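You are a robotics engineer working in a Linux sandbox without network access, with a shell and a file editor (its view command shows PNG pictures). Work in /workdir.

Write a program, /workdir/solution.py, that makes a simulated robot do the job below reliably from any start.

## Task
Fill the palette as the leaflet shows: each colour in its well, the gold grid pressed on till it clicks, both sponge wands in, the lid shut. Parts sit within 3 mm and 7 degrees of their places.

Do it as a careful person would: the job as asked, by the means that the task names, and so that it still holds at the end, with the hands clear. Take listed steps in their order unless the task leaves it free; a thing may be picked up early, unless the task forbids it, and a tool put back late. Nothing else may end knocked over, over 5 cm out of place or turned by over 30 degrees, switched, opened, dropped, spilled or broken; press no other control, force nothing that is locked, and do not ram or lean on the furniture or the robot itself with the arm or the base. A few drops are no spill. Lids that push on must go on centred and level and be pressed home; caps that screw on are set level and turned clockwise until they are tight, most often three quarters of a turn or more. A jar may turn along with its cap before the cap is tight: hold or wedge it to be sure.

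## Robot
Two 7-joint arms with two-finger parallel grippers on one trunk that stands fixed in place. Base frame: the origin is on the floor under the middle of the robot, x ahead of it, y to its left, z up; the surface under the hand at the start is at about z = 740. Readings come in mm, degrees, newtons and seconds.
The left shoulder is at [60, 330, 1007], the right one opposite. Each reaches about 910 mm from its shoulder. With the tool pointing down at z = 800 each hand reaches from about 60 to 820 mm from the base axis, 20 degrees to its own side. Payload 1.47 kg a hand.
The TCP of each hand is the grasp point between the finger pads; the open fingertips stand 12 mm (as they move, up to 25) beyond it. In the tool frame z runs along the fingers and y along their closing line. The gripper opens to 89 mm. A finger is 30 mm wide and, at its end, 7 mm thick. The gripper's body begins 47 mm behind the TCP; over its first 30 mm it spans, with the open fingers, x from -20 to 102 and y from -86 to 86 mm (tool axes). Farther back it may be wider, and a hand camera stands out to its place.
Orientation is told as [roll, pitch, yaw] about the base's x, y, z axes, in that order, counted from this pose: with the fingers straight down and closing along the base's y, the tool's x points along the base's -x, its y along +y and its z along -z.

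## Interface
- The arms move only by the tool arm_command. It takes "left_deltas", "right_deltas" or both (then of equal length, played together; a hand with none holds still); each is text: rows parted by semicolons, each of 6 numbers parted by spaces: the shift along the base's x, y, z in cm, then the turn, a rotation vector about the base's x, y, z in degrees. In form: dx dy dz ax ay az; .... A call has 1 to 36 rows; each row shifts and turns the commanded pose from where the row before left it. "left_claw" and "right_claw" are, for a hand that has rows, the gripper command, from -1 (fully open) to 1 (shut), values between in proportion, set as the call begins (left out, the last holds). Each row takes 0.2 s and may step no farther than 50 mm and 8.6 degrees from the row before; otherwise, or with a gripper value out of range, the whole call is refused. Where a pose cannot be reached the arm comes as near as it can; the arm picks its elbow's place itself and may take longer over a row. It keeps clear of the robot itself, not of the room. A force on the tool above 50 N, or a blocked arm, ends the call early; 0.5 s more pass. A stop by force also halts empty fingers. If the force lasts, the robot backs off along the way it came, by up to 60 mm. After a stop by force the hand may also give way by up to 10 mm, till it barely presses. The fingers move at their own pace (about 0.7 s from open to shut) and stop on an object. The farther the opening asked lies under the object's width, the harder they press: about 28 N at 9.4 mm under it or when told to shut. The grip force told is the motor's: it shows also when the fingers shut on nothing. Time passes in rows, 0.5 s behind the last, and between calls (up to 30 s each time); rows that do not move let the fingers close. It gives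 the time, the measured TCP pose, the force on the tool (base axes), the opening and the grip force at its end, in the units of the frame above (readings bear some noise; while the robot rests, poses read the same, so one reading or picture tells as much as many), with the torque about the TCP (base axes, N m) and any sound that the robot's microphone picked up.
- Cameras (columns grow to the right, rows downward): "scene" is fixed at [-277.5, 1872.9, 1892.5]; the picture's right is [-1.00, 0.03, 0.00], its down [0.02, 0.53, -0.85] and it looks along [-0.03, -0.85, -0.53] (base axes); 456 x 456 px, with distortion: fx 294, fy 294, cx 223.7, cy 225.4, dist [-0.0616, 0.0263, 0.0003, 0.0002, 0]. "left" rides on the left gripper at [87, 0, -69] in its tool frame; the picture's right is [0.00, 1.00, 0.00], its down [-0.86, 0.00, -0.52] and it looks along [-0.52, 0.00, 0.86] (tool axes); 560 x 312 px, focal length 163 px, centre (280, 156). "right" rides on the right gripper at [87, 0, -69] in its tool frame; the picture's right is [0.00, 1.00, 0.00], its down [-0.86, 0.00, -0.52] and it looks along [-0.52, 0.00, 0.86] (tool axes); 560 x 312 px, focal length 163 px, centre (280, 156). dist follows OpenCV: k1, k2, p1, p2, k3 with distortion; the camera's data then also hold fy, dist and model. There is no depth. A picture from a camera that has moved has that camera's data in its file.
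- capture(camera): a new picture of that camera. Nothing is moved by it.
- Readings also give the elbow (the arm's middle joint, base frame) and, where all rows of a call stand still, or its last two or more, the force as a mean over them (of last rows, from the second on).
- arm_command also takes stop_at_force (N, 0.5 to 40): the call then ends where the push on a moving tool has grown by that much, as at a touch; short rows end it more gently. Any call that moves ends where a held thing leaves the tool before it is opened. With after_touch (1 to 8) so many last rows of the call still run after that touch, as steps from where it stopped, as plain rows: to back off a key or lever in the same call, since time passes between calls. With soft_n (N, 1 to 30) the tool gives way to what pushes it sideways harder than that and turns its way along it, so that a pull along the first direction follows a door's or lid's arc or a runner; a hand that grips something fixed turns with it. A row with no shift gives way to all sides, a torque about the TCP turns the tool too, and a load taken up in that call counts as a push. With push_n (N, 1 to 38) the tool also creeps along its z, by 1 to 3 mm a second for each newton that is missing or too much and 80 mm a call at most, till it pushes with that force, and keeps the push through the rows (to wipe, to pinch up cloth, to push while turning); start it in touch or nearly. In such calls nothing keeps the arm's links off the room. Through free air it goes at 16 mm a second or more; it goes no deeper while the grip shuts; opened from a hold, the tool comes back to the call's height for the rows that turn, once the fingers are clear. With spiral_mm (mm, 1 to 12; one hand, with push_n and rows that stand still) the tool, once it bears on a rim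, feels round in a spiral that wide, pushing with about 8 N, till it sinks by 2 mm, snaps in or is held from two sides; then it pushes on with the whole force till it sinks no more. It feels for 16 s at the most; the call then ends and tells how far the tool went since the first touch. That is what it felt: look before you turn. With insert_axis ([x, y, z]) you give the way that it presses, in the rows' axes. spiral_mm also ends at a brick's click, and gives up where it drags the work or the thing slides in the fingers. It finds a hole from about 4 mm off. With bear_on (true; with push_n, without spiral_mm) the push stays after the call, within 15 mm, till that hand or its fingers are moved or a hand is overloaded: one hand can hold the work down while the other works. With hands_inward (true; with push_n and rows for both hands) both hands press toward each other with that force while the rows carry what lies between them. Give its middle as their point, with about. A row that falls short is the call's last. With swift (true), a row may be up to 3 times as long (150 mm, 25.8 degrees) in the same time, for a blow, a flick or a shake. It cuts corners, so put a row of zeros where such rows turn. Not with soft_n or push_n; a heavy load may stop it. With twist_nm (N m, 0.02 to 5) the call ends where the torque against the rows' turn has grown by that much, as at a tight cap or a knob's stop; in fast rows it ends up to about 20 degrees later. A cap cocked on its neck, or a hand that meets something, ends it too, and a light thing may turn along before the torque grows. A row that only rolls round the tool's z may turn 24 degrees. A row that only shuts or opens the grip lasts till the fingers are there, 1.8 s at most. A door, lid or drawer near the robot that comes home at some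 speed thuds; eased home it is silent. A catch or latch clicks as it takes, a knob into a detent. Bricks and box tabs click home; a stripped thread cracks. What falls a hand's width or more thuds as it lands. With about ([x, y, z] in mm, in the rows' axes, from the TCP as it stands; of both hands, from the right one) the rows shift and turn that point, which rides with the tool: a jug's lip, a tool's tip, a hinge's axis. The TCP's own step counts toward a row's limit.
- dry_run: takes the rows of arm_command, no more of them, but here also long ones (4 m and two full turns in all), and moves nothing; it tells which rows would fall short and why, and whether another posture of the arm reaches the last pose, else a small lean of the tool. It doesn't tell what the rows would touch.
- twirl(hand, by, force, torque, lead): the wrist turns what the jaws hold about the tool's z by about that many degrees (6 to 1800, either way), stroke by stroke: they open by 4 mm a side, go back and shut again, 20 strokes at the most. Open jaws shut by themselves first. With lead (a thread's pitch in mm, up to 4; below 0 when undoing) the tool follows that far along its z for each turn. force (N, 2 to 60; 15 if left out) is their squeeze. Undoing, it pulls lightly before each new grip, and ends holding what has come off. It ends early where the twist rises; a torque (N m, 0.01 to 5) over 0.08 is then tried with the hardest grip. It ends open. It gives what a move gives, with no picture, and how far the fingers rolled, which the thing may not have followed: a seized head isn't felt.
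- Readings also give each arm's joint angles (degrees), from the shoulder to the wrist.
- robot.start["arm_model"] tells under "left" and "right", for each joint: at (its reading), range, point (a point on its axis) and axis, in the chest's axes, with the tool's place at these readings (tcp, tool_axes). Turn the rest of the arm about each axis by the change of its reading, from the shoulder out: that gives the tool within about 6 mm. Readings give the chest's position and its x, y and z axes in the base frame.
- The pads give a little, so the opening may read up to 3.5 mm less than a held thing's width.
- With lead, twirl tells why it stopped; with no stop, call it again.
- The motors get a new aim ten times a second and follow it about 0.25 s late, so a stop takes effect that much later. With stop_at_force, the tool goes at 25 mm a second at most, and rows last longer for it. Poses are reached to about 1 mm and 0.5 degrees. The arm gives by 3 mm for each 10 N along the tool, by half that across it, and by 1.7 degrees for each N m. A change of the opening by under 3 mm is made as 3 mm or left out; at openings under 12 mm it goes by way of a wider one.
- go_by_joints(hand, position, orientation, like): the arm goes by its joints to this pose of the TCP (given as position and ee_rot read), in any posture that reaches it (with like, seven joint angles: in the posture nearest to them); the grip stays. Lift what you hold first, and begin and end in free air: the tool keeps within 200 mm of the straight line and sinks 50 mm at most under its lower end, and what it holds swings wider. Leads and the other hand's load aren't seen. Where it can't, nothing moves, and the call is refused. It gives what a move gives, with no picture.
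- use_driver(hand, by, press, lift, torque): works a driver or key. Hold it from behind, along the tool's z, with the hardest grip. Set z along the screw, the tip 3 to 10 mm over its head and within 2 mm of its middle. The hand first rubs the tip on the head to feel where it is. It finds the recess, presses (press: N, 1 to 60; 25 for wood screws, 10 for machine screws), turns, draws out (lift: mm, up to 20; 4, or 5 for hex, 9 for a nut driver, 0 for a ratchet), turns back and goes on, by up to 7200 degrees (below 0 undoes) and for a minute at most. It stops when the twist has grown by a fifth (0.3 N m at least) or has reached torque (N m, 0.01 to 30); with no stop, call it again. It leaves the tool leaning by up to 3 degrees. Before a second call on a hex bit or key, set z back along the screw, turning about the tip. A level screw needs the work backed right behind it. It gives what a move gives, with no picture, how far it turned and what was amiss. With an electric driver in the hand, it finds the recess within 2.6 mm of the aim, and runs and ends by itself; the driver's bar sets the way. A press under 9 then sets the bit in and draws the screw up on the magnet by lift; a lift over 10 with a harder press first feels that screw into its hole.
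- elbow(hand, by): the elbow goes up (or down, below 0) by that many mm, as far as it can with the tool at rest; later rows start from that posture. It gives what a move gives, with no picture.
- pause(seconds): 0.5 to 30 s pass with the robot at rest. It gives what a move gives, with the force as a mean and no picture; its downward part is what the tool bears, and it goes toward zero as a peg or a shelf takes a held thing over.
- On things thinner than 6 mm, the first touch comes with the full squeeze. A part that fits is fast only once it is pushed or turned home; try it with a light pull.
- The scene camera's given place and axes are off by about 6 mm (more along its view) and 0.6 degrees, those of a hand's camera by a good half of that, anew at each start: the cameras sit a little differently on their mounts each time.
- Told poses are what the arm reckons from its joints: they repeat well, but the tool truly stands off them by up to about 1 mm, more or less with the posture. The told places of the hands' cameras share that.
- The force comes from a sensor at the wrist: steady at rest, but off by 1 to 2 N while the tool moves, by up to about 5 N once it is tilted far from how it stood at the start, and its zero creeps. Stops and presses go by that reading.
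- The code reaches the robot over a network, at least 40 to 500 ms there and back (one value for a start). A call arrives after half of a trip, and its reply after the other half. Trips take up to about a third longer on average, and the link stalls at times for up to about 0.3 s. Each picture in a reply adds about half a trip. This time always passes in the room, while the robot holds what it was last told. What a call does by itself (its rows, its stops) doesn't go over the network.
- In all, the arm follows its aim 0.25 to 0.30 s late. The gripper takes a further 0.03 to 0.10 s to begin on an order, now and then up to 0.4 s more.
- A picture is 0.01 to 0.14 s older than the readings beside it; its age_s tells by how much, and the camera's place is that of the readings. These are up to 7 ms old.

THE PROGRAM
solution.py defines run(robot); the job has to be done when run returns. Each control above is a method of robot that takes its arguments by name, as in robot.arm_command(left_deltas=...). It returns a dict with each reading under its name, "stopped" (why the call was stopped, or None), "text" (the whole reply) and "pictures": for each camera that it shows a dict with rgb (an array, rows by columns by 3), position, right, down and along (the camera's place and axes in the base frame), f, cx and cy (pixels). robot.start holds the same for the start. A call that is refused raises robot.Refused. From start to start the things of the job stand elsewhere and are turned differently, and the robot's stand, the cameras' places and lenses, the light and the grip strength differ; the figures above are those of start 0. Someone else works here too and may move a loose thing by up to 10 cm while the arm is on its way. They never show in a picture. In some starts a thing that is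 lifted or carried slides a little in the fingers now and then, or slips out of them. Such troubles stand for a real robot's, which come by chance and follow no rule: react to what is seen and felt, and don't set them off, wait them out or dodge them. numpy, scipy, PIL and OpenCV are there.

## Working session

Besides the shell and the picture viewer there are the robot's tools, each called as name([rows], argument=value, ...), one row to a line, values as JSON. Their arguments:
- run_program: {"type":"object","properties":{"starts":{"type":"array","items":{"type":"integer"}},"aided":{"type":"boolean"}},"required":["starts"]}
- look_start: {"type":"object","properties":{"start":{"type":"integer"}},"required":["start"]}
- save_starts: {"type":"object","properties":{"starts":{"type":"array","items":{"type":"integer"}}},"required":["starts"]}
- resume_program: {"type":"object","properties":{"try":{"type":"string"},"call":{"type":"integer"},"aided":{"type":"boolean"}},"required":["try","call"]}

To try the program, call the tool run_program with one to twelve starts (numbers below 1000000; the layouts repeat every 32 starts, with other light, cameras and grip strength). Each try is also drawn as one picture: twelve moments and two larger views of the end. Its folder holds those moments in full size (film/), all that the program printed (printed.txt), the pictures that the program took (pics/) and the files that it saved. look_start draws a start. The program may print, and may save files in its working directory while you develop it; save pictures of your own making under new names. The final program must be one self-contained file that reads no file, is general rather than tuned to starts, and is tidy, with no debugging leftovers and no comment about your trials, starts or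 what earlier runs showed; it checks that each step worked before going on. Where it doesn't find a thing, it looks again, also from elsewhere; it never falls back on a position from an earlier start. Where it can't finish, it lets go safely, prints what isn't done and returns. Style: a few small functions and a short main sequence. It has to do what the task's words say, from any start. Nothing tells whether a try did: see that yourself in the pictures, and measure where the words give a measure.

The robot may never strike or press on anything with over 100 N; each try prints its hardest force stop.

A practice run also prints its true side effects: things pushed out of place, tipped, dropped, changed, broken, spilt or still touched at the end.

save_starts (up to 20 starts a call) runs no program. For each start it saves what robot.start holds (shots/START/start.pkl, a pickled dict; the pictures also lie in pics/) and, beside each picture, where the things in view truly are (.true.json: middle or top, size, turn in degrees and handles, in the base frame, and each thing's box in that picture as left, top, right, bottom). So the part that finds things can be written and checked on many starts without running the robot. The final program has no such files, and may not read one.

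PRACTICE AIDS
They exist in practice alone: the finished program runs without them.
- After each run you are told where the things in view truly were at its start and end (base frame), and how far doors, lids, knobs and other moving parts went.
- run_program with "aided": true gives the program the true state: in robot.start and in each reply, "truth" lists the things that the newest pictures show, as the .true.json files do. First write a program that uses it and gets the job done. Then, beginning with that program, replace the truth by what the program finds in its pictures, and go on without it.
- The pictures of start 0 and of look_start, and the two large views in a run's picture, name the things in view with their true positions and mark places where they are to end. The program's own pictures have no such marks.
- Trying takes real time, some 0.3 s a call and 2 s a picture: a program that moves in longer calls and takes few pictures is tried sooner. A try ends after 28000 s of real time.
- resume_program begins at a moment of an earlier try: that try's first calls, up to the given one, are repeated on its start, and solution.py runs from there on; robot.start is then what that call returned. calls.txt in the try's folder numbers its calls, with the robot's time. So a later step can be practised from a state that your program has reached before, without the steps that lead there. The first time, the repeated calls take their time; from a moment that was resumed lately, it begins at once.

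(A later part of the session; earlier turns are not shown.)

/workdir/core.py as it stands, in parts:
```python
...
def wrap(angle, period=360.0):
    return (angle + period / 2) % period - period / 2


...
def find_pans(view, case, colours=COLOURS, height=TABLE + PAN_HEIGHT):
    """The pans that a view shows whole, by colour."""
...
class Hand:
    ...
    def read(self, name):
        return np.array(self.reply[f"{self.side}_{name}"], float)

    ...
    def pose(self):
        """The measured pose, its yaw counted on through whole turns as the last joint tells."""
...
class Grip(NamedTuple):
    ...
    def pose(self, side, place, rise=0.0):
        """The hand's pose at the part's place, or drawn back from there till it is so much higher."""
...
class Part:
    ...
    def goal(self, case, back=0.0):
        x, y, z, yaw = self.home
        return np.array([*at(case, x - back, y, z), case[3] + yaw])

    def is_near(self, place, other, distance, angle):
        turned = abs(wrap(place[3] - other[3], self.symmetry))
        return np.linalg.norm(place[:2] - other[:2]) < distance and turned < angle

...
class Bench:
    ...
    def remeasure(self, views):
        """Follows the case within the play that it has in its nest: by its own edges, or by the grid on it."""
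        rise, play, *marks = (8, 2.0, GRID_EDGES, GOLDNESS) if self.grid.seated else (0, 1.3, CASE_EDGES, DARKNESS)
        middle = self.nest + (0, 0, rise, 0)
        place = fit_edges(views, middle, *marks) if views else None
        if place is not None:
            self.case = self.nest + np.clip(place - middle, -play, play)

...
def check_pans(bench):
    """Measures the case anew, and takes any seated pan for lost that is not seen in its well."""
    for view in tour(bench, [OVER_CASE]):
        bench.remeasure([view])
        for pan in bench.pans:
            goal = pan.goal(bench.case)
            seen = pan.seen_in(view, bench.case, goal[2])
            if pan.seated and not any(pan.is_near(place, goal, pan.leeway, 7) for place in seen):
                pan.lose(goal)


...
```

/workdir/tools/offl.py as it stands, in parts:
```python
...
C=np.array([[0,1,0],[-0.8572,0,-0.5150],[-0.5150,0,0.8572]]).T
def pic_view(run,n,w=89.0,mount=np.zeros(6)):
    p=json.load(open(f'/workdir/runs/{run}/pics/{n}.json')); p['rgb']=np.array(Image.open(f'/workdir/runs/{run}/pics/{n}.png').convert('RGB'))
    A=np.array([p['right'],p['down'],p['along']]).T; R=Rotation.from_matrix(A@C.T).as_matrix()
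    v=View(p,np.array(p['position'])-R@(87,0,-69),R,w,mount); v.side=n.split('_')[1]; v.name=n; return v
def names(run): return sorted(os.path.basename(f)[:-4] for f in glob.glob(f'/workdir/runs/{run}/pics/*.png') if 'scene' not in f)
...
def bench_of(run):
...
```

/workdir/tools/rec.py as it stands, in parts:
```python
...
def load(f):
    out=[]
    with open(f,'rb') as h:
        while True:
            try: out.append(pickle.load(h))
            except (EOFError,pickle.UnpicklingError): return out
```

run_program(starts=[3026,3033,3034,3035,3036,3037], aided=true)

```text
start 3026: the program ran to its end; ended at 1015 s after 450 calls; force stops 0; side effects: none; picture: runs/050_start3026/film.png
truly, at the start (base frame, mm): cream colour pan middle [521.0, -256.0, 744.0], turned -43.0 degrees; yellow colour pan middle [443.0, -307.0, 744.0], turned 84.0 degrees; orange colour pan middle [458.0, -387.0, 744.0], turned 144.0 degrees; pink colour pan middle [410.0, 120.0, 744.0], turned 15.0 degrees; red colour pan middle [705.0, -71.0, 744.0], turned 14.0 degrees; brown colour pan middle [330.0, -16.0, 744.0], turned 87.0 degrees; green colour pan middle [390.0, -365.0, 744.0], turned 103.0 degrees; blue colour pan middle [345.0, -99.0, 744.0], turned -114.0 degrees; purple colour pan middle [481.0, 78.0, 744.0], turned -160.0 degrees; sponge wand middle [603.0, -314.0, 755.0], turned -157.0 degrees; sponge wand middle [644.0, -296.0, 755.0], turned -157.0 degrees; gold grid middle [613.0, 159.0, 744.0], turned 55.0 degrees; applicator rest middle [623.0, -305.0, 748.0], turned -67.0 degrees; palette lid middle [631.0, -70.0, 839.0], turned to 112.0 degrees (shut 0.0, open 112.0); palette case middle [522.0, -70.0, 754.0], turned -90.0 degrees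; balm stick middle [346.0, 300.0, 771.0], turned -84.0 degrees
truly, at the end (base frame, mm): cream colour pan middle [574.0, -32.0, 752.0], turned -89.0 degrees; yellow colour pan middle [574.0, -70.0, 752.0], turned 0.0 degrees; orange colour pan middle [458.0, -387.0, 744.0], turned 144.0 degrees; pink colour pan middle [410.0, 120.0, 744.0], turned 15.0 degrees; red colour pan middle [509.0, -189.0, 744.0], turned 0.0 degrees; brown colour pan middle [536.0, -109.0, 752.0], turned 0.0 degrees; green colour pan middle [390.0, -365.0, 744.0], turned 103.0 degrees; purple colour pan middle [481.0, 78.0, 744.0], turned -160.0 degrees; sponge wand middle [603.0, -314.0, 755.0], turned -157.0 degrees; sponge wand middle [644.0, -296.0, 755.0], turned -157.0 degrees; gold grid middle [613.0, 159.0, 744.0], turned 55.0 degrees; palette lid middle [632.0, -70.0, 839.0], turned to 112.0 degrees (shut 0.0, open 112.0); palette case middle [523.0, -70.0, 754.0], turned -90.0 degrees; balm stick middle [346.0, 300.0, 771.0], turned -84.0 degrees; gift tray middle [476.0, 460.0, 758.0], turned -90.0 degrees; applicator rest middle [623.0, -305.0, 748.0], turned -67.0 degrees
truly, parts that move: palette lid turns from 0 (shut) to 112 (open) degrees: 112 at the start, 80.9 to 112 on the way, 112 at the end
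[0] CHOSEN {np.int64(0), np.int64(1), np.int64(5)} 0
[78] MODE hinge cream pan [ 407. -215.  768.  -90.]
[92] STAGED cream pan [566. -91. 780. 225.] rel 31 -20
[92] staged
[158] the right hand was stopped in row 1 (right hand): the held thing left the tool
[233] MODE hinge sides yellow pan [ 384. -215.  768.  -90.]
[248] STAGED yellow pan [ 567. -114.  780.  158.] rel 31 -44
[248] staged
[357] MODE bench brown pan [330. -18. 768. -92.]
[357] staged

start 3033: the program ran to its end; ended at 985 s after 429 calls; force stops 0; side effects: none; picture: runs/050_start3033/film.png
truly, at the start (base frame, mm): yellow colour pan middle [399.0, -260.0, 744.0], turned 113.0 degrees; orange colour pan middle [537.0, -232.0, 744.0], turned 97.0 degrees; pink colour pan middle [419.0, -200.0, 744.0], turned -152.0 degrees; red colour pan middle [746.0, -320.0, 744.0], turned -154.0 degrees; brown colour pan middle [432.0, -23.0, 744.0], turned 168.0 degrees; green colour pan middle [543.0, -412.0, 744.0], turned 50.0 degrees; blue colour pan middle [489.0, 157.0, 744.0], turned -85.0 degrees; purple colour pan middle [415.0, -126.0, 744.0], turned -132.0 degrees; sponge wand middle [617.0, -311.0, 755.0], turned 176.0 degrees; sponge wand middle [661.0, -314.0, 755.0], turned 176.0 degrees; gold grid middle [652.0, 118.0, 744.0], turned 108.0 degrees; palette lid middle [681.0, -120.0, 839.0], turned to 112.0 degrees (shut 0.0, open 112.0); palette case middle [572.0, -120.0, 754.0], turned -90.0 degrees; serum bottle middle [526.0, 250.0, 778.0], turned -84.0 degrees; balm stick middle [396.0, 250.0, 771.0], turned -84.0 degrees; cream jar middle [461.0, 250.0, 760.0], turned -84.0 degrees
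truly, at the end (base frame, mm): cream colour pan middle [624.0, -82.0, 752.0], turned 1.0 degrees; orange colour pan middle [521.0, -320.0, 744.0], turned 110.0 degrees; pink colour pan middle [419.0, -200.0, 744.0], turned -152.0 degrees; red colour pan middle [746.0, -320.0, 744.0], turned -154.0 degrees; brown colour pan middle [587.0, -158.0, 752.0], turned 0.0 degrees; green colour pan middle [548.0, -82.0, 752.0], turned 92.0 degrees; blue colour pan middle [489.0, 157.0, 744.0], turned -85.0 degrees; purple colour pan middle [415.0, -126.0, 744.0], turned -132.0 degrees; sponge wand middle [617.0, -311.0, 755.0], turned 176.0 degrees; sponge wand middle [661.0, -314.0, 755.0], turned 176.0 degrees; gold grid middle [652.0, 118.0, 744.0], turned 108.0 degrees; palette lid middle [681.0, -119.0, 839.0], turned to 112.0 degrees (shut 0.0, open 112.0); palette case middle [573.0, -120.0, 754.0], turned -90.0 degrees; applicator rest middle [639.0, -312.0, 748.0], turned -94.0 degrees; leaflet middle [911.0, -131.0, 873.0], turned -93.0 degrees; gift tray middle [526.0, 410.0, 758.0], turned -90.0 degrees
truly, parts that move: palette lid turns from 0 (shut) to 112 (open) degrees: 112 at the start, 81.3 to 112 on the way, 112 at the end
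[0] CHOSEN {np.int64(0), np.int64(5), np.int64(6)} 0
[74] MODE hinge cream pan [ 482. -312.  768.  -90.]
[87] STAGED cream pan [614. -89. 780. 101.] rel 28 31
[87] staged
[193] MODE hinge sides brown pan [432. -23. 768. 258.]
[207] STAGED brown pan [ 614. -160.  780.   29.] rel 28 -41
[207] staged
[325] MODE hinge green pan [409. -48. 768. -90.]
[339] STAGED green pan [ 616. -127.  780.  312.] rel 30 -7
[339] staged

start 3034: the program ran to its end; ended at 1100 s after 436 calls; force stops 0; side effects: none; picture: runs/050_start3034/film.png
truly, at the start (base frame, mm): cream colour pan middle [513.0, 60.0, 744.0], turned 161.0 degrees; yellow colour pan middle [439.0, -12.0, 744.0], turned -127.0 degrees; orange colour pan middle [485.0, -270.0, 744.0], turned 177.0 degrees; pink colour pan middle [493.0, -46.0, 744.0], turned -173.0 degrees; red colour pan middle [793.0, -88.0, 744.0], turned 142.0 degrees; brown colour pan middle [657.0, 63.0, 744.0], turned 175.0 degrees; green colour pan middle [469.0, 218.0, 744.0], turned -81.0 degrees; blue colour pan middle [446.0, 47.0, 744.0], turned 154.0 degrees; purple colour pan middle [431.0, 111.0, 744.0], turned 159.0 degrees; sponge wand middle [731.0, -295.0, 755.0], turned -168.0 degrees; sponge wand middle [775.0, -286.0, 755.0], turned -168.0 degrees; gold grid middle [657.0, 172.0, 744.0], turned 6.0 degrees; balm stick middle [446.0, 300.0, 771.0], turned -84.0 degrees; cream jar middle [511.0, 300.0, 760.0], turned -84.0 degrees; serum bottle middle [576.0, 300.0, 778.0], turned -84.0 degrees; soap carton middle [646.0, 300.0, 765.0], turned -84.0 degrees
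truly, at the end (base frame, mm): cream colour pan middle [674.0, -31.0, 752.0], turned 180.0 degrees; orange colour pan middle [485.0, -270.0, 744.0], turned 177.0 degrees; pink colour pan middle [493.0, -46.0, 744.0], turned -173.0 degrees; red colour pan middle [610.0, -189.0, 744.0], turned -180.0 degrees; brown colour pan middle [657.0, 63.0, 744.0], turned 175.0 degrees; green colour pan middle [597.0, -32.0, 752.0], turned 0.0 degrees; purple colour pan middle [598.0, -109.0, 752.0], turned 180.0 degrees; sponge wand middle [731.0, -295.0, 755.0], turned -168.0 degrees; sponge wand middle [775.0, -286.0, 755.0], turned -168.0 degrees; gold grid middle [657.0, 172.0, 744.0], turned 6.0 degrees; palette lid middle [731.0, -69.0, 839.0], turned to 112.0 degrees (shut 0.0, open 112.0); palette case middle [622.0, -70.0, 754.0], turned -90.0 degrees; applicator rest middle [752.0, -290.0, 748.0], turned -78.0 degrees; balm stick middle [446.0, 300.0, 771.0], turned -84.0 degrees; leaflet middle [955.0, -23.0, 873.0], turned -86.0 degrees; cream jar middle [511.0, 300.0, 760.0], turned -84.0 degrees
truly, parts that move: palette lid turns from 0 (shut) to 112 (open) degrees: 112 at the start, 80.8 to 112 on the way, 112 at the end
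[0] CHOSEN {np.int64(0), np.int64(8), np.int64(6)} 0
[68] MODE hinge cream pan [514.  61. 768. 431.]
[82] STAGED cream pan [673. -61. 780. 102.] rel 38 9
[82] staged
[145] the fingers missed the cream pan
[221] MODE hinge sides green pan [ 459. -116.  768.  -90.]
[234] STAGED green pan [665. -95. 780. 325.] rel 30 -27
[234] staged
[333] MODE hinge sides purple pan [431. 112. 768. -21.]
[346] STAGED purple pan [664. -95. 780. 322.] rel 29 -26
[346] staged

start 3035: the program ran to its end; ended at 931 s after 390 calls; force stops 0; side effects: none; picture: runs/050_start3035/film.png
truly, at the start (base frame, mm): cream colour pan middle [335.0, -50.0, 744.0], turned 29.0 degrees; yellow colour pan middle [517.0, 79.0, 744.0], turned -53.0 degrees; orange colour pan middle [334.0, -152.0, 744.0], turned -117.0 degrees; pink colour pan middle [326.0, 166.0, 744.0], turned 154.0 degrees; red colour pan middle [334.0, -311.0, 744.0], turned -24.0 degrees; brown colour pan middle [630.0, 55.0, 744.0], turned 69.0 degrees; green colour pan middle [693.0, -378.0, 744.0], turned 168.0 degrees; blue colour pan middle [673.0, -17.0, 744.0], turned 51.0 degrees; purple colour pan middle [406.0, 112.0, 744.0], turned -171.0 degrees; sponge wand middle [596.0, -223.0, 755.0], turned -172.0 degrees; sponge wand middle [639.0, -217.0, 755.0], turned -172.0 degrees; gold grid middle [614.0, 187.0, 744.0], turned -103.0 degrees; serum bottle middle [476.0, 300.0, 778.0], turned -84.0 degrees; cream jar middle [411.0, 300.0, 760.0], turned -84.0 degrees; balm stick middle [346.0, 300.0, 771.0], turned -84.0 degrees; soap carton middle [546.0, 300.0, 765.0], turned -84.0 degrees
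truly, at the end (base frame, mm): cream colour pan middle [574.0, -31.0, 752.0], turned 90.0 degrees; yellow colour pan middle [517.0, 79.0, 744.0], turned -53.0 degrees; pink colour pan middle [536.0, -31.0, 752.0], turned -90.0 degrees; brown colour pan middle [630.0, 55.0, 744.0], turned 69.0 degrees; green colour pan middle [499.0, -31.0, 752.0], turned 180.0 degrees; blue colour pan middle [463.0, 50.0, 744.0], turned 90.0 degrees; purple colour pan middle [499.0, -108.0, 752.0], turned 90.0 degrees; sponge wand middle [596.0, -223.0, 755.0], turned -172.0 degrees; sponge wand middle [639.0, -217.0, 755.0], turned -172.0 degrees; gold grid middle [614.0, 187.0, 744.0], turned -103.0 degrees; palette lid middle [631.0, -69.0, 839.0], turned to 112.0 degrees (shut 0.0, open 112.0); palette case middle [523.0, -69.0, 754.0], turned -90.0 degrees; applicator rest middle [617.0, -220.0, 748.0], turned -82.0 degrees; balm stick middle [346.0, 300.0, 771.0], turned -84.0 degrees; leaflet middle [842.0, -64.0, 873.0], turned -89.0 degrees; gift tray middle [476.0, 460.0, 758.0], turned -90.0 degrees
truly, parts that move: palette lid turns from 0 (shut) to 112 (open) degrees: 112 at the start, 81.6 to 112 on the way, 112 at the end
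[0] CHOSEN {np.int64(8), np.int64(3), np.int64(6)} 0
[83] MODE hinge pink pan [327. 166. 768. 154.]
[95] STAGED pink pan [566. -59. 780. 287.] rel 29 9
[95] staged
[213] MODE hinge green pan [ 507. -212.  768.  -90.]
[226] STAGED green pan [571. -91. 780. 307.] rel 33 -23
[226] staged
[332] MODE hinge purple pan [407. 112. 768. 189.]
[344] STAGED purple pan [576. -98. 780. 114.] rel 38 -28
[344] staged

start 3036: the program ran to its end; ended at 1174 s after 491 calls; force stops 0; side effects: none; picture: runs/050_start3036/film.png
truly, at the start (base frame, mm): cream colour pan middle [433.0, -23.0, 744.0], turned 8.0 degrees; yellow colour pan middle [728.0, -450.0, 744.0], turned -16.0 degrees; orange colour pan middle [521.0, -277.0, 744.0], turned -124.0 degrees; pink colour pan middle [570.0, 76.0, 744.0], turned -97.0 degrees; red colour pan middle [493.0, -1.0, 744.0], turned -19.0 degrees; brown colour pan middle [564.0, 192.0, 744.0], turned -74.0 degrees; green colour pan middle [635.0, -240.0, 744.0], turned -9.0 degrees; blue colour pan middle [696.0, 178.0, 744.0], turned -78.0 degrees; purple colour pan middle [461.0, -309.0, 744.0], turned 87.0 degrees; sponge wand middle [666.0, -334.0, 755.0], turned 169.0 degrees; sponge wand middle [709.0, -342.0, 755.0], turned 169.0 degrees; gold grid middle [689.0, 64.0, 744.0], turned -99.0 degrees; balm stick middle [446.0, 250.0, 771.0], turned -84.0 degrees; cream jar middle [511.0, 250.0, 760.0], turned -84.0 degrees; serum bottle middle [576.0, 250.0, 778.0], turned -84.0 degrees; applicator rest middle [687.0, -338.0, 748.0], turned -101.0 degrees
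truly, at the end (base frame, mm): yellow colour pan middle [677.0, -121.0, 754.0], turned 87.0 degrees; orange colour pan middle [521.0, -277.0, 744.0], turned -124.0 degrees; pink colour pan middle [636.0, -82.0, 752.0], turned 1.0 degrees; red colour pan middle [493.0, -1.0, 744.0], turned -19.0 degrees; brown colour pan middle [636.0, -158.0, 752.0], turned -90.0 degrees; green colour pan middle [598.0, -82.0, 752.0], turned 90.0 degrees; blue colour pan middle [696.0, 178.0, 744.0], turned -78.0 degrees; sponge wand middle [666.0, -334.0, 755.0], turned 169.0 degrees; sponge wand middle [709.0, -342.0, 755.0], turned 169.0 degrees; gold grid middle [689.0, 64.0, 744.0], turned -99.0 degrees; palette lid middle [729.0, -121.0, 840.0], turned to 110.7 degrees (shut 0.0, open 112.0); palette case middle [622.0, -120.0, 754.0], turned -90.0 degrees; applicator rest middle [687.0, -338.0, 748.0], turned -101.0 degrees; leaflet middle [953.0, -169.0, 873.0], turned -94.0 degrees; balm stick middle [446.0, 250.0, 771.0], turned -84.0 degrees; gift tray middle [576.0, 410.0, 758.0], turned -90.0 degrees
truly, parts that move: palette lid turns from 0 (shut) to 112 (open) degrees: 112 at the start, 110.3 to 112 on the way, 110.7 at the end
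[0] CHOSEN {np.int64(3), np.int64(5), np.int64(6)} 1
[74] MODE hinge sides pink pan [460. -96. 768. -90.]
[85] STAGED pink pan [ 666. -164.  780.  340.] rel 30 -43
[85] staged
[201] MODE hinge brown pan [459. -97. 768.  90.]
[212] STAGED brown pan [679. -82. 780.  88.] rel 43 38
[212] staged
[328] MODE hinge green pan [ 459. -169.  768.  -90.]
[342] STAGED green pan [ 676. -147.  780.  272.] rel 41 -26
[342] staged
[405] the fingers missed the green pan
[423] the fingers missed the green pan
[441] the fingers missed the green pan

start 3037: the program ran to its end; ended at 669 s after 325 calls; force stops 0; side effects: none; picture: runs/050_start3037/film.png
truly, at the start (base frame, mm): cream colour pan middle [429.0, -95.0, 744.0], turned 50.0 degrees; yellow colour pan middle [699.0, -189.0, 744.0], turned -117.0 degrees; orange colour pan middle [543.0, -295.0, 744.0], turned -110.0 degrees; pink colour pan middle [389.0, -22.0, 744.0], turned -11.0 degrees; red colour pan middle [456.0, -178.0, 744.0], turned -140.0 degrees; brown colour pan middle [725.0, -99.0, 744.0], turned -153.0 degrees; green colour pan middle [782.0, 34.0, 744.0], turned -117.0 degrees; blue colour pan middle [423.0, 35.0, 744.0], turned 50.0 degrees; purple colour pan middle [431.0, 125.0, 744.0], turned -20.0 degrees; sponge wand middle [625.0, -298.0, 755.0], turned 156.0 degrees; sponge wand middle [665.0, -316.0, 755.0], turned 156.0 degrees; gold grid middle [644.0, 156.0, 744.0], turned -76.0 degrees; balm stick middle [396.0, 300.0, 771.0], turned -84.0 degrees; cream jar middle [461.0, 300.0, 760.0], turned -84.0 degrees; serum bottle middle [526.0, 300.0, 778.0], turned -84.0 degrees; soap carton middle [596.0, 300.0, 765.0], turned -84.0 degrees
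truly, at the end (base frame, mm): cream colour pan middle [625.0, -31.0, 752.0], turned 90.0 degrees; yellow colour pan middle [625.0, -69.0, 752.0], turned -90.0 degrees; orange colour pan middle [543.0, -295.0, 744.0], turned -110.0 degrees; red colour pan middle [456.0, -178.0, 744.0], turned -140.0 degrees; brown colour pan middle [560.0, -191.0, 744.0], turned -180.0 degrees; green colour pan middle [549.0, -31.0, 752.0], turned 180.0 degrees; blue colour pan middle [423.0, 35.0, 744.0], turned 50.0 degrees; purple colour pan middle [549.0, -107.0, 752.0], turned 0.0 degrees; sponge wand middle [625.0, -298.0, 755.0], turned 156.0 degrees; sponge wand middle [665.0, -316.0, 755.0], turned 156.0 degrees; gold grid middle [644.0, 156.0, 744.0], turned -76.0 degrees; palette lid middle [682.0, -69.0, 839.0], turned to 112.0 degrees (shut 0.0, open 112.0); palette case middle [573.0, -69.0, 754.0], turned -90.0 degrees; balm stick middle [396.0, 300.0, 771.0], turned -84.0 degrees; applicator rest middle [645.0, -307.0, 748.0], turned -114.0 degrees; cream jar middle [461.0, 300.0, 760.0], turned -84.0 degrees
truly, parts that move: palette lid turns from 0 (shut) to 112 (open) degrees: 112 at the start, 81.5 to 112 on the way, 112 at the end
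[0] CHOSEN {np.int64(8), np.int64(0), np.int64(6)} 1
[86] MODE bench cream pan [428. -95. 768. -40.]
[86] staged
[231] MODE faces green pan [583.  50. 768. 270.]
[244] STAGED green pan [586. -44. 780. 243.] rel 1 26
[244] staged
[293] the right hand fell short of a pose
```

```bash
cd /workdir && cp candidate_v8.py solution.py; grep -E "^# (PRINT|< look_for|> take|> press|< press|> tip|> seat|< sight)|claw=0.55|STOP|stopped" runs/050_start3036/trace.txt | awk '/PRINT MODE hinge green/{p=1} p' | cut -c1-150 | head -60; ls runs/050_start3036/pics | tail -4; grep -E "fell short" -B14 runs/050_start3037/trace.txt | cut -c1-170
```

```text
# PRINT MODE hinge green pan [ 459. -169.  768.  -90.]
# > take . green pan@[459.0, -169.3, 768.0, -90.1]
339 arm r 28 saf=3.0 806.4 [676.7,-147.5,792.2] [0.0,-0.1,2.1] F[0.5,0.0,1.0] w 8.1 STOP 26 (right hand): the force on the tool changed by as much as 
341 arm r 3 claw=0.55 808.9 [676.8,-147.9,791.4] [0.1,-0.2,2.1] F[0.8,0.1,0.4] w 20.0   | J[11,45,7,81,-6,54,-162]
# PRINT STAGED green pan [ 676. -147.  780.  272.] rel 41 -26
# PRINT staged
# < look_for None green pan@[675.9, -148.8, 777.5, 275.0] upright cpu 23.1
# > tip_over . right green pan@[675.9, -148.8, 777.5, 275.0] 275.00 -0.10
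# < look_for None green pan@[671.9, -143.8, 760.0, 12.0] askew cpu 6.5
# > take . green pan@[671.9, -143.8, 760.0, 12.0]
405 arm r 3 claw=0.55 984.4 [674.7,-142.9,783.8] [-0.5,-0.6,-8.3] F[1.0,0.0,1.9] w 16.7 STOP 3 (right hand): the held thing left the tool; the command
# PRINT the fingers missed the green pan
# < look_for None green pan@[675.9, -149.8, 760.0, 84.0] askew cpu 5.9
# > take . green pan@[675.9, -149.8, 760.0, 84.0]
419 arm r 12 saf=4.0 1022.2 [676.2,-150.0,780.7] [0.0,0.0,-6.1] F[0.5,-0.2,1.4] w 38.3 STOP 12 (right hand): the force on the tool changed by as much 
423 arm r 3 claw=0.55 1027.1 [676.4,-149.7,782.0] [0.0,-0.1,-5.8] F[1.1,0.0,1.7] w 20.5   | J[-3,49,27,81,-25,56,-144]
# PRINT the fingers missed the green pan
# < look_for None green pan@[674.9, -154.8, 758.0, 84.0] askew cpu 6.1
# > take . green pan@[674.9, -154.8, 758.0, 84.0]
437 arm r 12 saf=4.0 1065.2 [675.1,-154.8,780.7] [0.0,-0.1,-6.1] F[0.8,-0.3,1.4] w 38.1 STOP 12 (right hand): the force on the tool changed by as much
441 arm r 3 claw=0.55 1070.2 [675.1,-154.3,782.3] [0.0,-0.1,-5.6] F[1.2,1.1,1.7] w 20.0   | J[-7,50,32,81,-29,57,-143]
# PRINT the fingers missed the green pan
# < look_for None green pan@[673.9, -159.8, 758.0, 0.0] askew cpu 6.7
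# > take . green pan@[673.9, -159.8, 758.0, 0.0]
459 arm r 3 claw=0.55 1117.0 [672.3,-158.5,780.7] [-0.1,25.0,-179.8] F[1.1,-0.1,4.1] w 28.1   | J[21,35,-6,110,-18,11,34]
465 arm r 29 saf=3.0 1133.6 [489.3,-149.5,775.8] [0.1,25.1,-90.2] F[0.8,0.4,0.7] w 28.1 STOP 24 (right hand): the force on the tool changed by as much
# > take . green pan@[489.1, -145.3, 748.0, -0.1]
# < sight [489.6, -147.7, 748.0, -1.0]  cpu 0.3
472 arm r 16 saf=4.0 1147.4 [489.6,-147.3,764.0] [-0.1,0.0,-1.2] F[0.5,-0.1,1.1] w 44.0 STOP 14 (right hand): the force on the tool changed by as much
477 arm r 3 claw=0.55 1153.7 [489.8,-147.3,767.7] [0.4,-0.1,-1.2] F[0.6,0.1,2.6] w 28.1   | J[16,19,6,130,-4,31,-153]
# > seat . right G([0.2, 0.0, 19.7],0,0.0,0.0)
485 arm r 11 saf=3.0 1165.8 [597.9,-82.2,776.9] [0.4,-0.1,-0.3] F[0.7,0.5,1.2] w 28.1 STOP 11 (right hand): the force on the tool changed by as much a
# < sight [598.2, -82.7, 756.0, 0.2]  cpu 0.3
536_right.json
536_right.png
545_right.json
545_right.png
285 arm l 3 claw=0.28 598.1 [548.5,-31.3,776.5] [-0.1,0.1,-0.2] F[0.4,0.1,2.4] w 31.9   | J[23,41,16,93,-14,48,-135]
286 arm l 4  599.5 [548.8,-30.6,809.6] [-0.1,0.1,-0.2] F[0.4,0.3,0.3] w 31.9   | J[23,38,17,92,-13,52,-136]
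# < release None  cpu 0.0
287 arm l 3 claw=0.01 600.9 [547.6,-30.8,809.6] [-0.1,0.1,-0.2] F[0.6,0.5,0.2] w 44.1   | J[23,38,17,92,-13,52,-136]
# > sight . left green pan@[548.5, -30.5, 756.0, -0.1] 4.00 5.00
288 capture left taken
# < sight [549.5, -30.5, 756.0, -0.3]  cpu 0.4
# < seat None  cpu 0.4
# > take . purple pan@[431.9, 126.6, 748.0, -20.5]
289 arm l 15  605.2 [338.9,480.6,1019.2] [0.3,-0.2,108.3] F[0.6,0.2,0.3] w 44.1   | J[-16,-32,-10,137,-6,75,-94]
290 arm r 35 claw=0.01 612.1 [364.1,141.2,880.6] [10.7,55.6,172.4] F[-1.0,-2.3,0.3] w 44.1   | J[58,32,22,103,-69,80,126]
291 arm r 5 claw=0.01 612.9 [363.8,141.2,880.6] [10.8,55.5,172.6] F[-0.8,-2.1,0.4] w 44.1   | J[58,32,22,103,-69,80,126]
292 arm r 5 claw=0.01 613.8 [363.8,141.2,880.6] [10.8,55.5,172.6] F[-1.0,-2.1,0.3] w 44.1   | J[58,32,22,103,-69,80,126]
293 arm r 5 claw=0.01 614.6 [363.8,141.2,880.6] [10.8,55.5,172.6] F[-0.9,-2.0,0.5] w 44.1   | J[58,32,22,103,-69,80,126]
# PRINT the right hand fell short of a pose
```

```bash
cd /workdir && python - <<'EOF'
import sys; sys.path[:0]=['/workdir/tools']
from rec import load
import cv2,numpy as np
L=load('runs/050_start3036/log.pkl'); last=None
for n,(k,a,r) in enumerate(L):
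    t={x['name']:x for x in r.get('truth',[])}
    if 'yellow colour pan' in t:
        y=t['yellow colour pan']; s=(y['centre'],y['yaw'],y['tilt'],t.get('palette lid',{}).get('turned_to',t.get('palette lid',{}).get('centre')))
        if s!=last: print(n,s); last=s
im=cv2.imread('runs/050_start3036/pics/536_right.png'); im2=cv2.imread('runs/050_start3036/pics/545_right.png')
cv2.imwrite('view/a.png',cv2.resize(np.vstack([im[20:250,130:430],im2[20:250,130:430]]),None,fx=2.4,fy=2.4,interpolation=cv2.INTER_CUBIC))
EOF
```

```text
0 ([728.0, -450.0, 744.0], -16.0, 0, None)
4 ([728.0, -450.0, 744.0], -16.0, 0, [731.0, -120.0, 839.0])
6 ([728.0, -450.0, 744.0], -16.0, 0, None)
8 ([728.0, -450.0, 744.0], -16.0, 0, [731.0, -120.0, 839.0])
10 ([728.0, -450.0, 744.0], -16.0, 0, None)
11 ([728.0, -450.0, 744.0], -16.0, 0, [731.0, -120.0, 839.0])
33 ([728.0, -451.0, 778.0], -16.0, 1, [731.0, -120.0, 839.0])
34 ([674.0, -120.0, 786.0], 90.0, 1, [731.0, -120.0, 839.0])
35 ([673.0, -121.0, 767.0], 90.0, 1, [731.0, -120.0, 839.0])
37 ([675.0, -120.0, 767.0], 90.0, 1, [731.0, -120.0, 839.0])
38 ([674.0, -121.0, 767.0], 90.0, 1, [731.0, -120.0, 839.0])
39 ([673.0, -121.0, 767.0], 90.0, 1, [731.0, -120.0, 839.0])
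40 ([674.0, -120.0, 754.0], 90.0, 1, [731.0, -120.0, 839.0])
42 ([675.0, -120.0, 752.0], 90.0, 0, [731.0, -120.0, 839.0])
97 ([675.0, -120.0, 752.0], 90.0, 0, None)
100 ([675.0, -120.0, 752.0], 90.0, 0, [731.0, -120.0, 839.0])
102 ([675.0, -120.0, 752.0], 90.0, 0, None)
104 ([675.0, -120.0, 752.0], 90.0, 0, [731.0, -120.0, 839.0])
106 ([675.0, -120.0, 752.0], 90.0, 0, None)
107 ([675.0, -120.0, 752.0], 90.0, 0, [731.0, -120.0, 839.0])
169 ([675.0, -121.0, 752.0], 90.0, 0, [731.0, -121.0, 839.0])
173 ([675.0, -121.0, 752.0], 90.0, 0, None)
183 ([675.0, -121.0, 752.0], 90.0, 0, [731.0, -121.0, 839.0])
224 ([675.0, -121.0, 752.0], 90.0, 0, None)
225 ([675.0, -121.0, 752.0], 90.0, 0, [731.0, -121.0, 839.0])
226 ([675.0, -121.0, 752.0], 90.0, 0, None)
227 ([675.0, -121.0, 752.0], 90.0, 0, [731.0, -121.0, 839.0])
229 ([675.0, -121.0, 752.0], 90.0, 0, None)
231 ([675.0, -121.0, 752.0], 90.0, 0, [731.0, -121.0, 839.0])
233 ([675.0, -121.0, 752.0], 90.0, 0, None)
234 ([675.0, -121.0, 752.0], 90.0, 0, [731.0, -121.0, 839.0])
274 ([675.0, -120.0, 752.0], 90.0, 0, [731.0, -121.0, 839.0])
354 ([675.0, -120.0, 752.0], 90.0, 0, None)
357 ([675.0, -120.0, 752.0], 90.0, 0, [731.0, -121.0, 839.0])
359 ([675.0, -120.0, 752.0], 90.0, 0, None)
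361 ([675.0, -120.0, 752.0], 90.0, 0, [731.0, -121.0, 839.0])
363 ([675.0, -120.0, 752.0], 90.0, 0, None)
364 ([675.0, -120.0, 752.0], 90.0, 0, [731.0, -121.0, 839.0])
404 ([675.0, -120.0, 752.0], 90.0, 0, [732.0, -121.0, 839.0])
405 ([675.0, -120.0, 752.0], 90.0, 0, [732.0, -120.0, 839.0])
421 ([674.0, -120.0, 752.0], 90.0, 0, [732.0, -120.0, 839.0])
424 ([675.0, -120.0, 752.0], 90.0, 0, [732.0, -120.0, 839.0])
442 ([675.0, -120.0, 752.0], 90.0, 0, [732.0, -121.0, 839.0])
457 ([674.0, -120.0, 752.0], 90.0, 0, [731.0, -120.0, 839.0])
459 ([674.0, -121.0, 752.0], 90.0, 0, [731.0, -121.0, 839.0])
460 ([677.0, -120.0, 754.0], 87.0, 8, [729.0, -121.0, 840.0])
487 ([677.0, -121.0, 754.0], 87.0, 8, [729.0, -121.0, 840.0])
```

View /workdir/view/a.png

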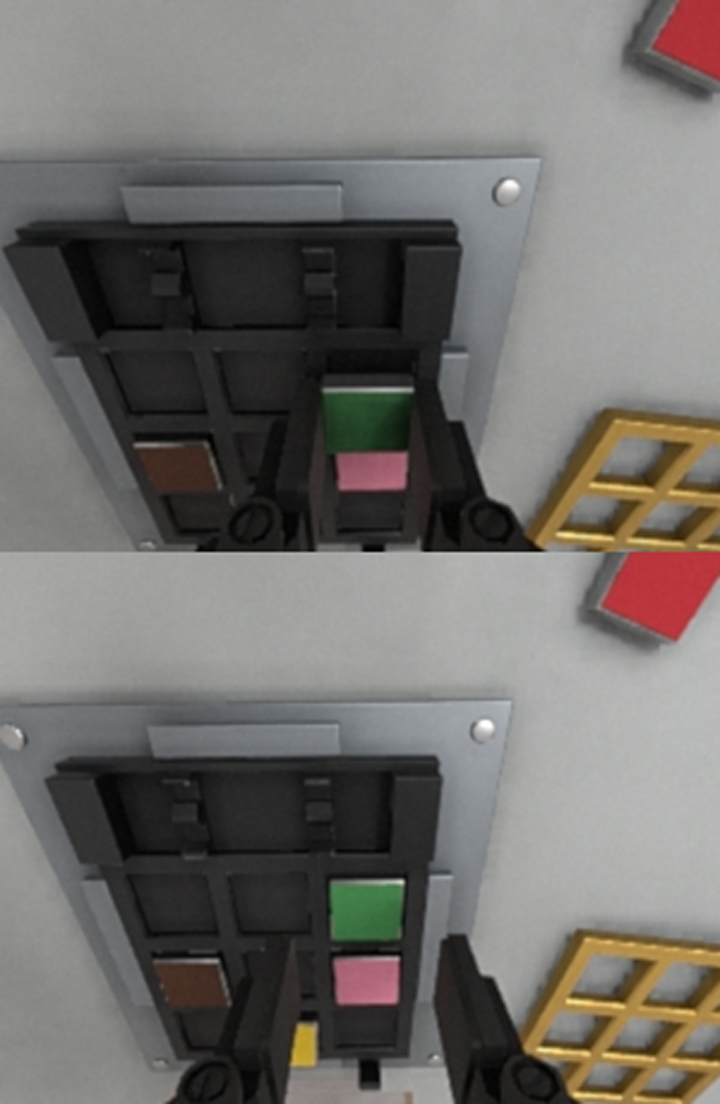

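```bash
cd /workdir && cat > tools/t81.py <<'EOF'
from offl import *
for run in sorted(os.path.basename(r) for p in sys.argv[1:] for r in glob.glob('/workdir/runs/'+p)):
    b=bench_of(run); h=b.hands['right']
    for n in names(run)[12:]:
        if 'right' not in n: continue
        p=json.load(open(f'/workdir/runs/{run}/pics/{n}.json'))
        A=np.array([p['right'],p['down'],p['along']]).T; tcp=np.array(p['position'])-(A@C.T)@(87,0,-69)
        if np.linalg.norm(tcp-b.pose(*OVER_CASE[1])[:3])>5: continue
        v=pic_view(run,n,mount=h.mount); b.remeasure([v])
        f=find_pans(v,b.case,height=756)
        d=np.array([[*(f[q.colour][:2]-q.goal(b.case)[:2]),wrap(f[q.colour][3]-b.case[3],90)] for q in b.pans if q.colour in f])
        if len(d)<5: continue
        m=np.median(d,0)
        print(run,n,len(d),'median',m.round(1),'max abs',np.abs(d).max(0).round(1),'max dist',np.linalg.norm(d[:,:2],axis=1).max().round(1),'rel',np.linalg.norm(d[:,:2]-m[:2],axis=1).max().round(1))
        break
EOF
timeout 570 python tools/t81.py '046*' '043_start204*'
```

```text
043_start2047 370_right 9 median [0.4 0.1 0.1] max abs [0.9 0.8 1.4] max dist 1.2 rel 0.9
043_start2048 324_right 9 median [0.7 0.5 0. ] max abs [0.9 0.8 0.5] max dist 1.2 rel 0.9
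043_start2049 242_right 9 median [ 0.3  0.4 -0.2] max abs [1.2 0.8 0.6] max dist 1.5 rel 1.1
046_start2100 296_right 9 median [ 1.   0.8 -0. ] max abs [1.7 1.1 0.9] max dist 2.0 rel 0.7
046_start2101 326_right 9 median [ 0.9  0.5 -0.1] max abs [1.1 0.8 0.4] max dist 1.3 rel 0.9
046_start2102 501_right 9 median [ 0.6  0.6 -0.1] max abs [1.  0.7 0.8] max dist 1.2 rel 1.3
046_start2103 266_right 9 median [ 0.5 -0.3 -0.2] max abs [0.7 1.1 0.8] max dist 1.2 rel 0.8
046_start2104 338_right 9 median [0.3 0.7 0.1] max abs [1.1 0.8 0.4] max dist 1.4 rel 1.1
046_start2105 493_right 9 median [0.8 0.3 0.1] max abs [1.5 0.8 0.7] max dist 1.5 rel 0.8
046_start2106 307_right 9 median [ 0.6  0.4 -0.1] max abs [1.1 0.9 1.8] max dist 1.2 rel 1.2
046_start2107 285_right 9 median [0.2 0.3 0.1] max abs [0.7 0.9 0.9] max dist 1.0 rel 0.8
046_start2108 277_right 9 median [0.5 0.6 0.1] max abs [0.9 0.8 1.6] max dist 1.1 rel 1.0
046_start2109 321_right 9 median [ 0.5 -0.2  0. ] max abs [1.4 0.9 0.8] max dist 1.7 rel 1.5
046_start2110 339_right 9 median [ 0.4  0.6 -0. ] max abs [0.8 1.  1.2] max dist 1.2 rel 0.8
```

```bash
cd /workdir && python - <<'EOF'
def sub(f,a,b,n=1):
    s=open(f).read(); assert s.count(a)==n,(f,a,s.count(a)); open(f,'w').write(s.replace(a,b))
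sub('src/p6_steps.py','pan.is_near(place, goal, pan.leeway, 7) for place in seen','pan.is_near(place, goal, 2.5, 4) for place in seen')
EOF
python tools/dv.py; awk 'length>120' core.py; grep -n -i "truth\|open(\|pickle\|\.load(\"" core.py; rm -rf src_v9; cp -r src src_v9; cp core.py candidate_v9.py; cp core.py solution.py; python -m pyflakes solution.py 2>&1 | head
```

```text
python3.13: No module named pyflakes
```

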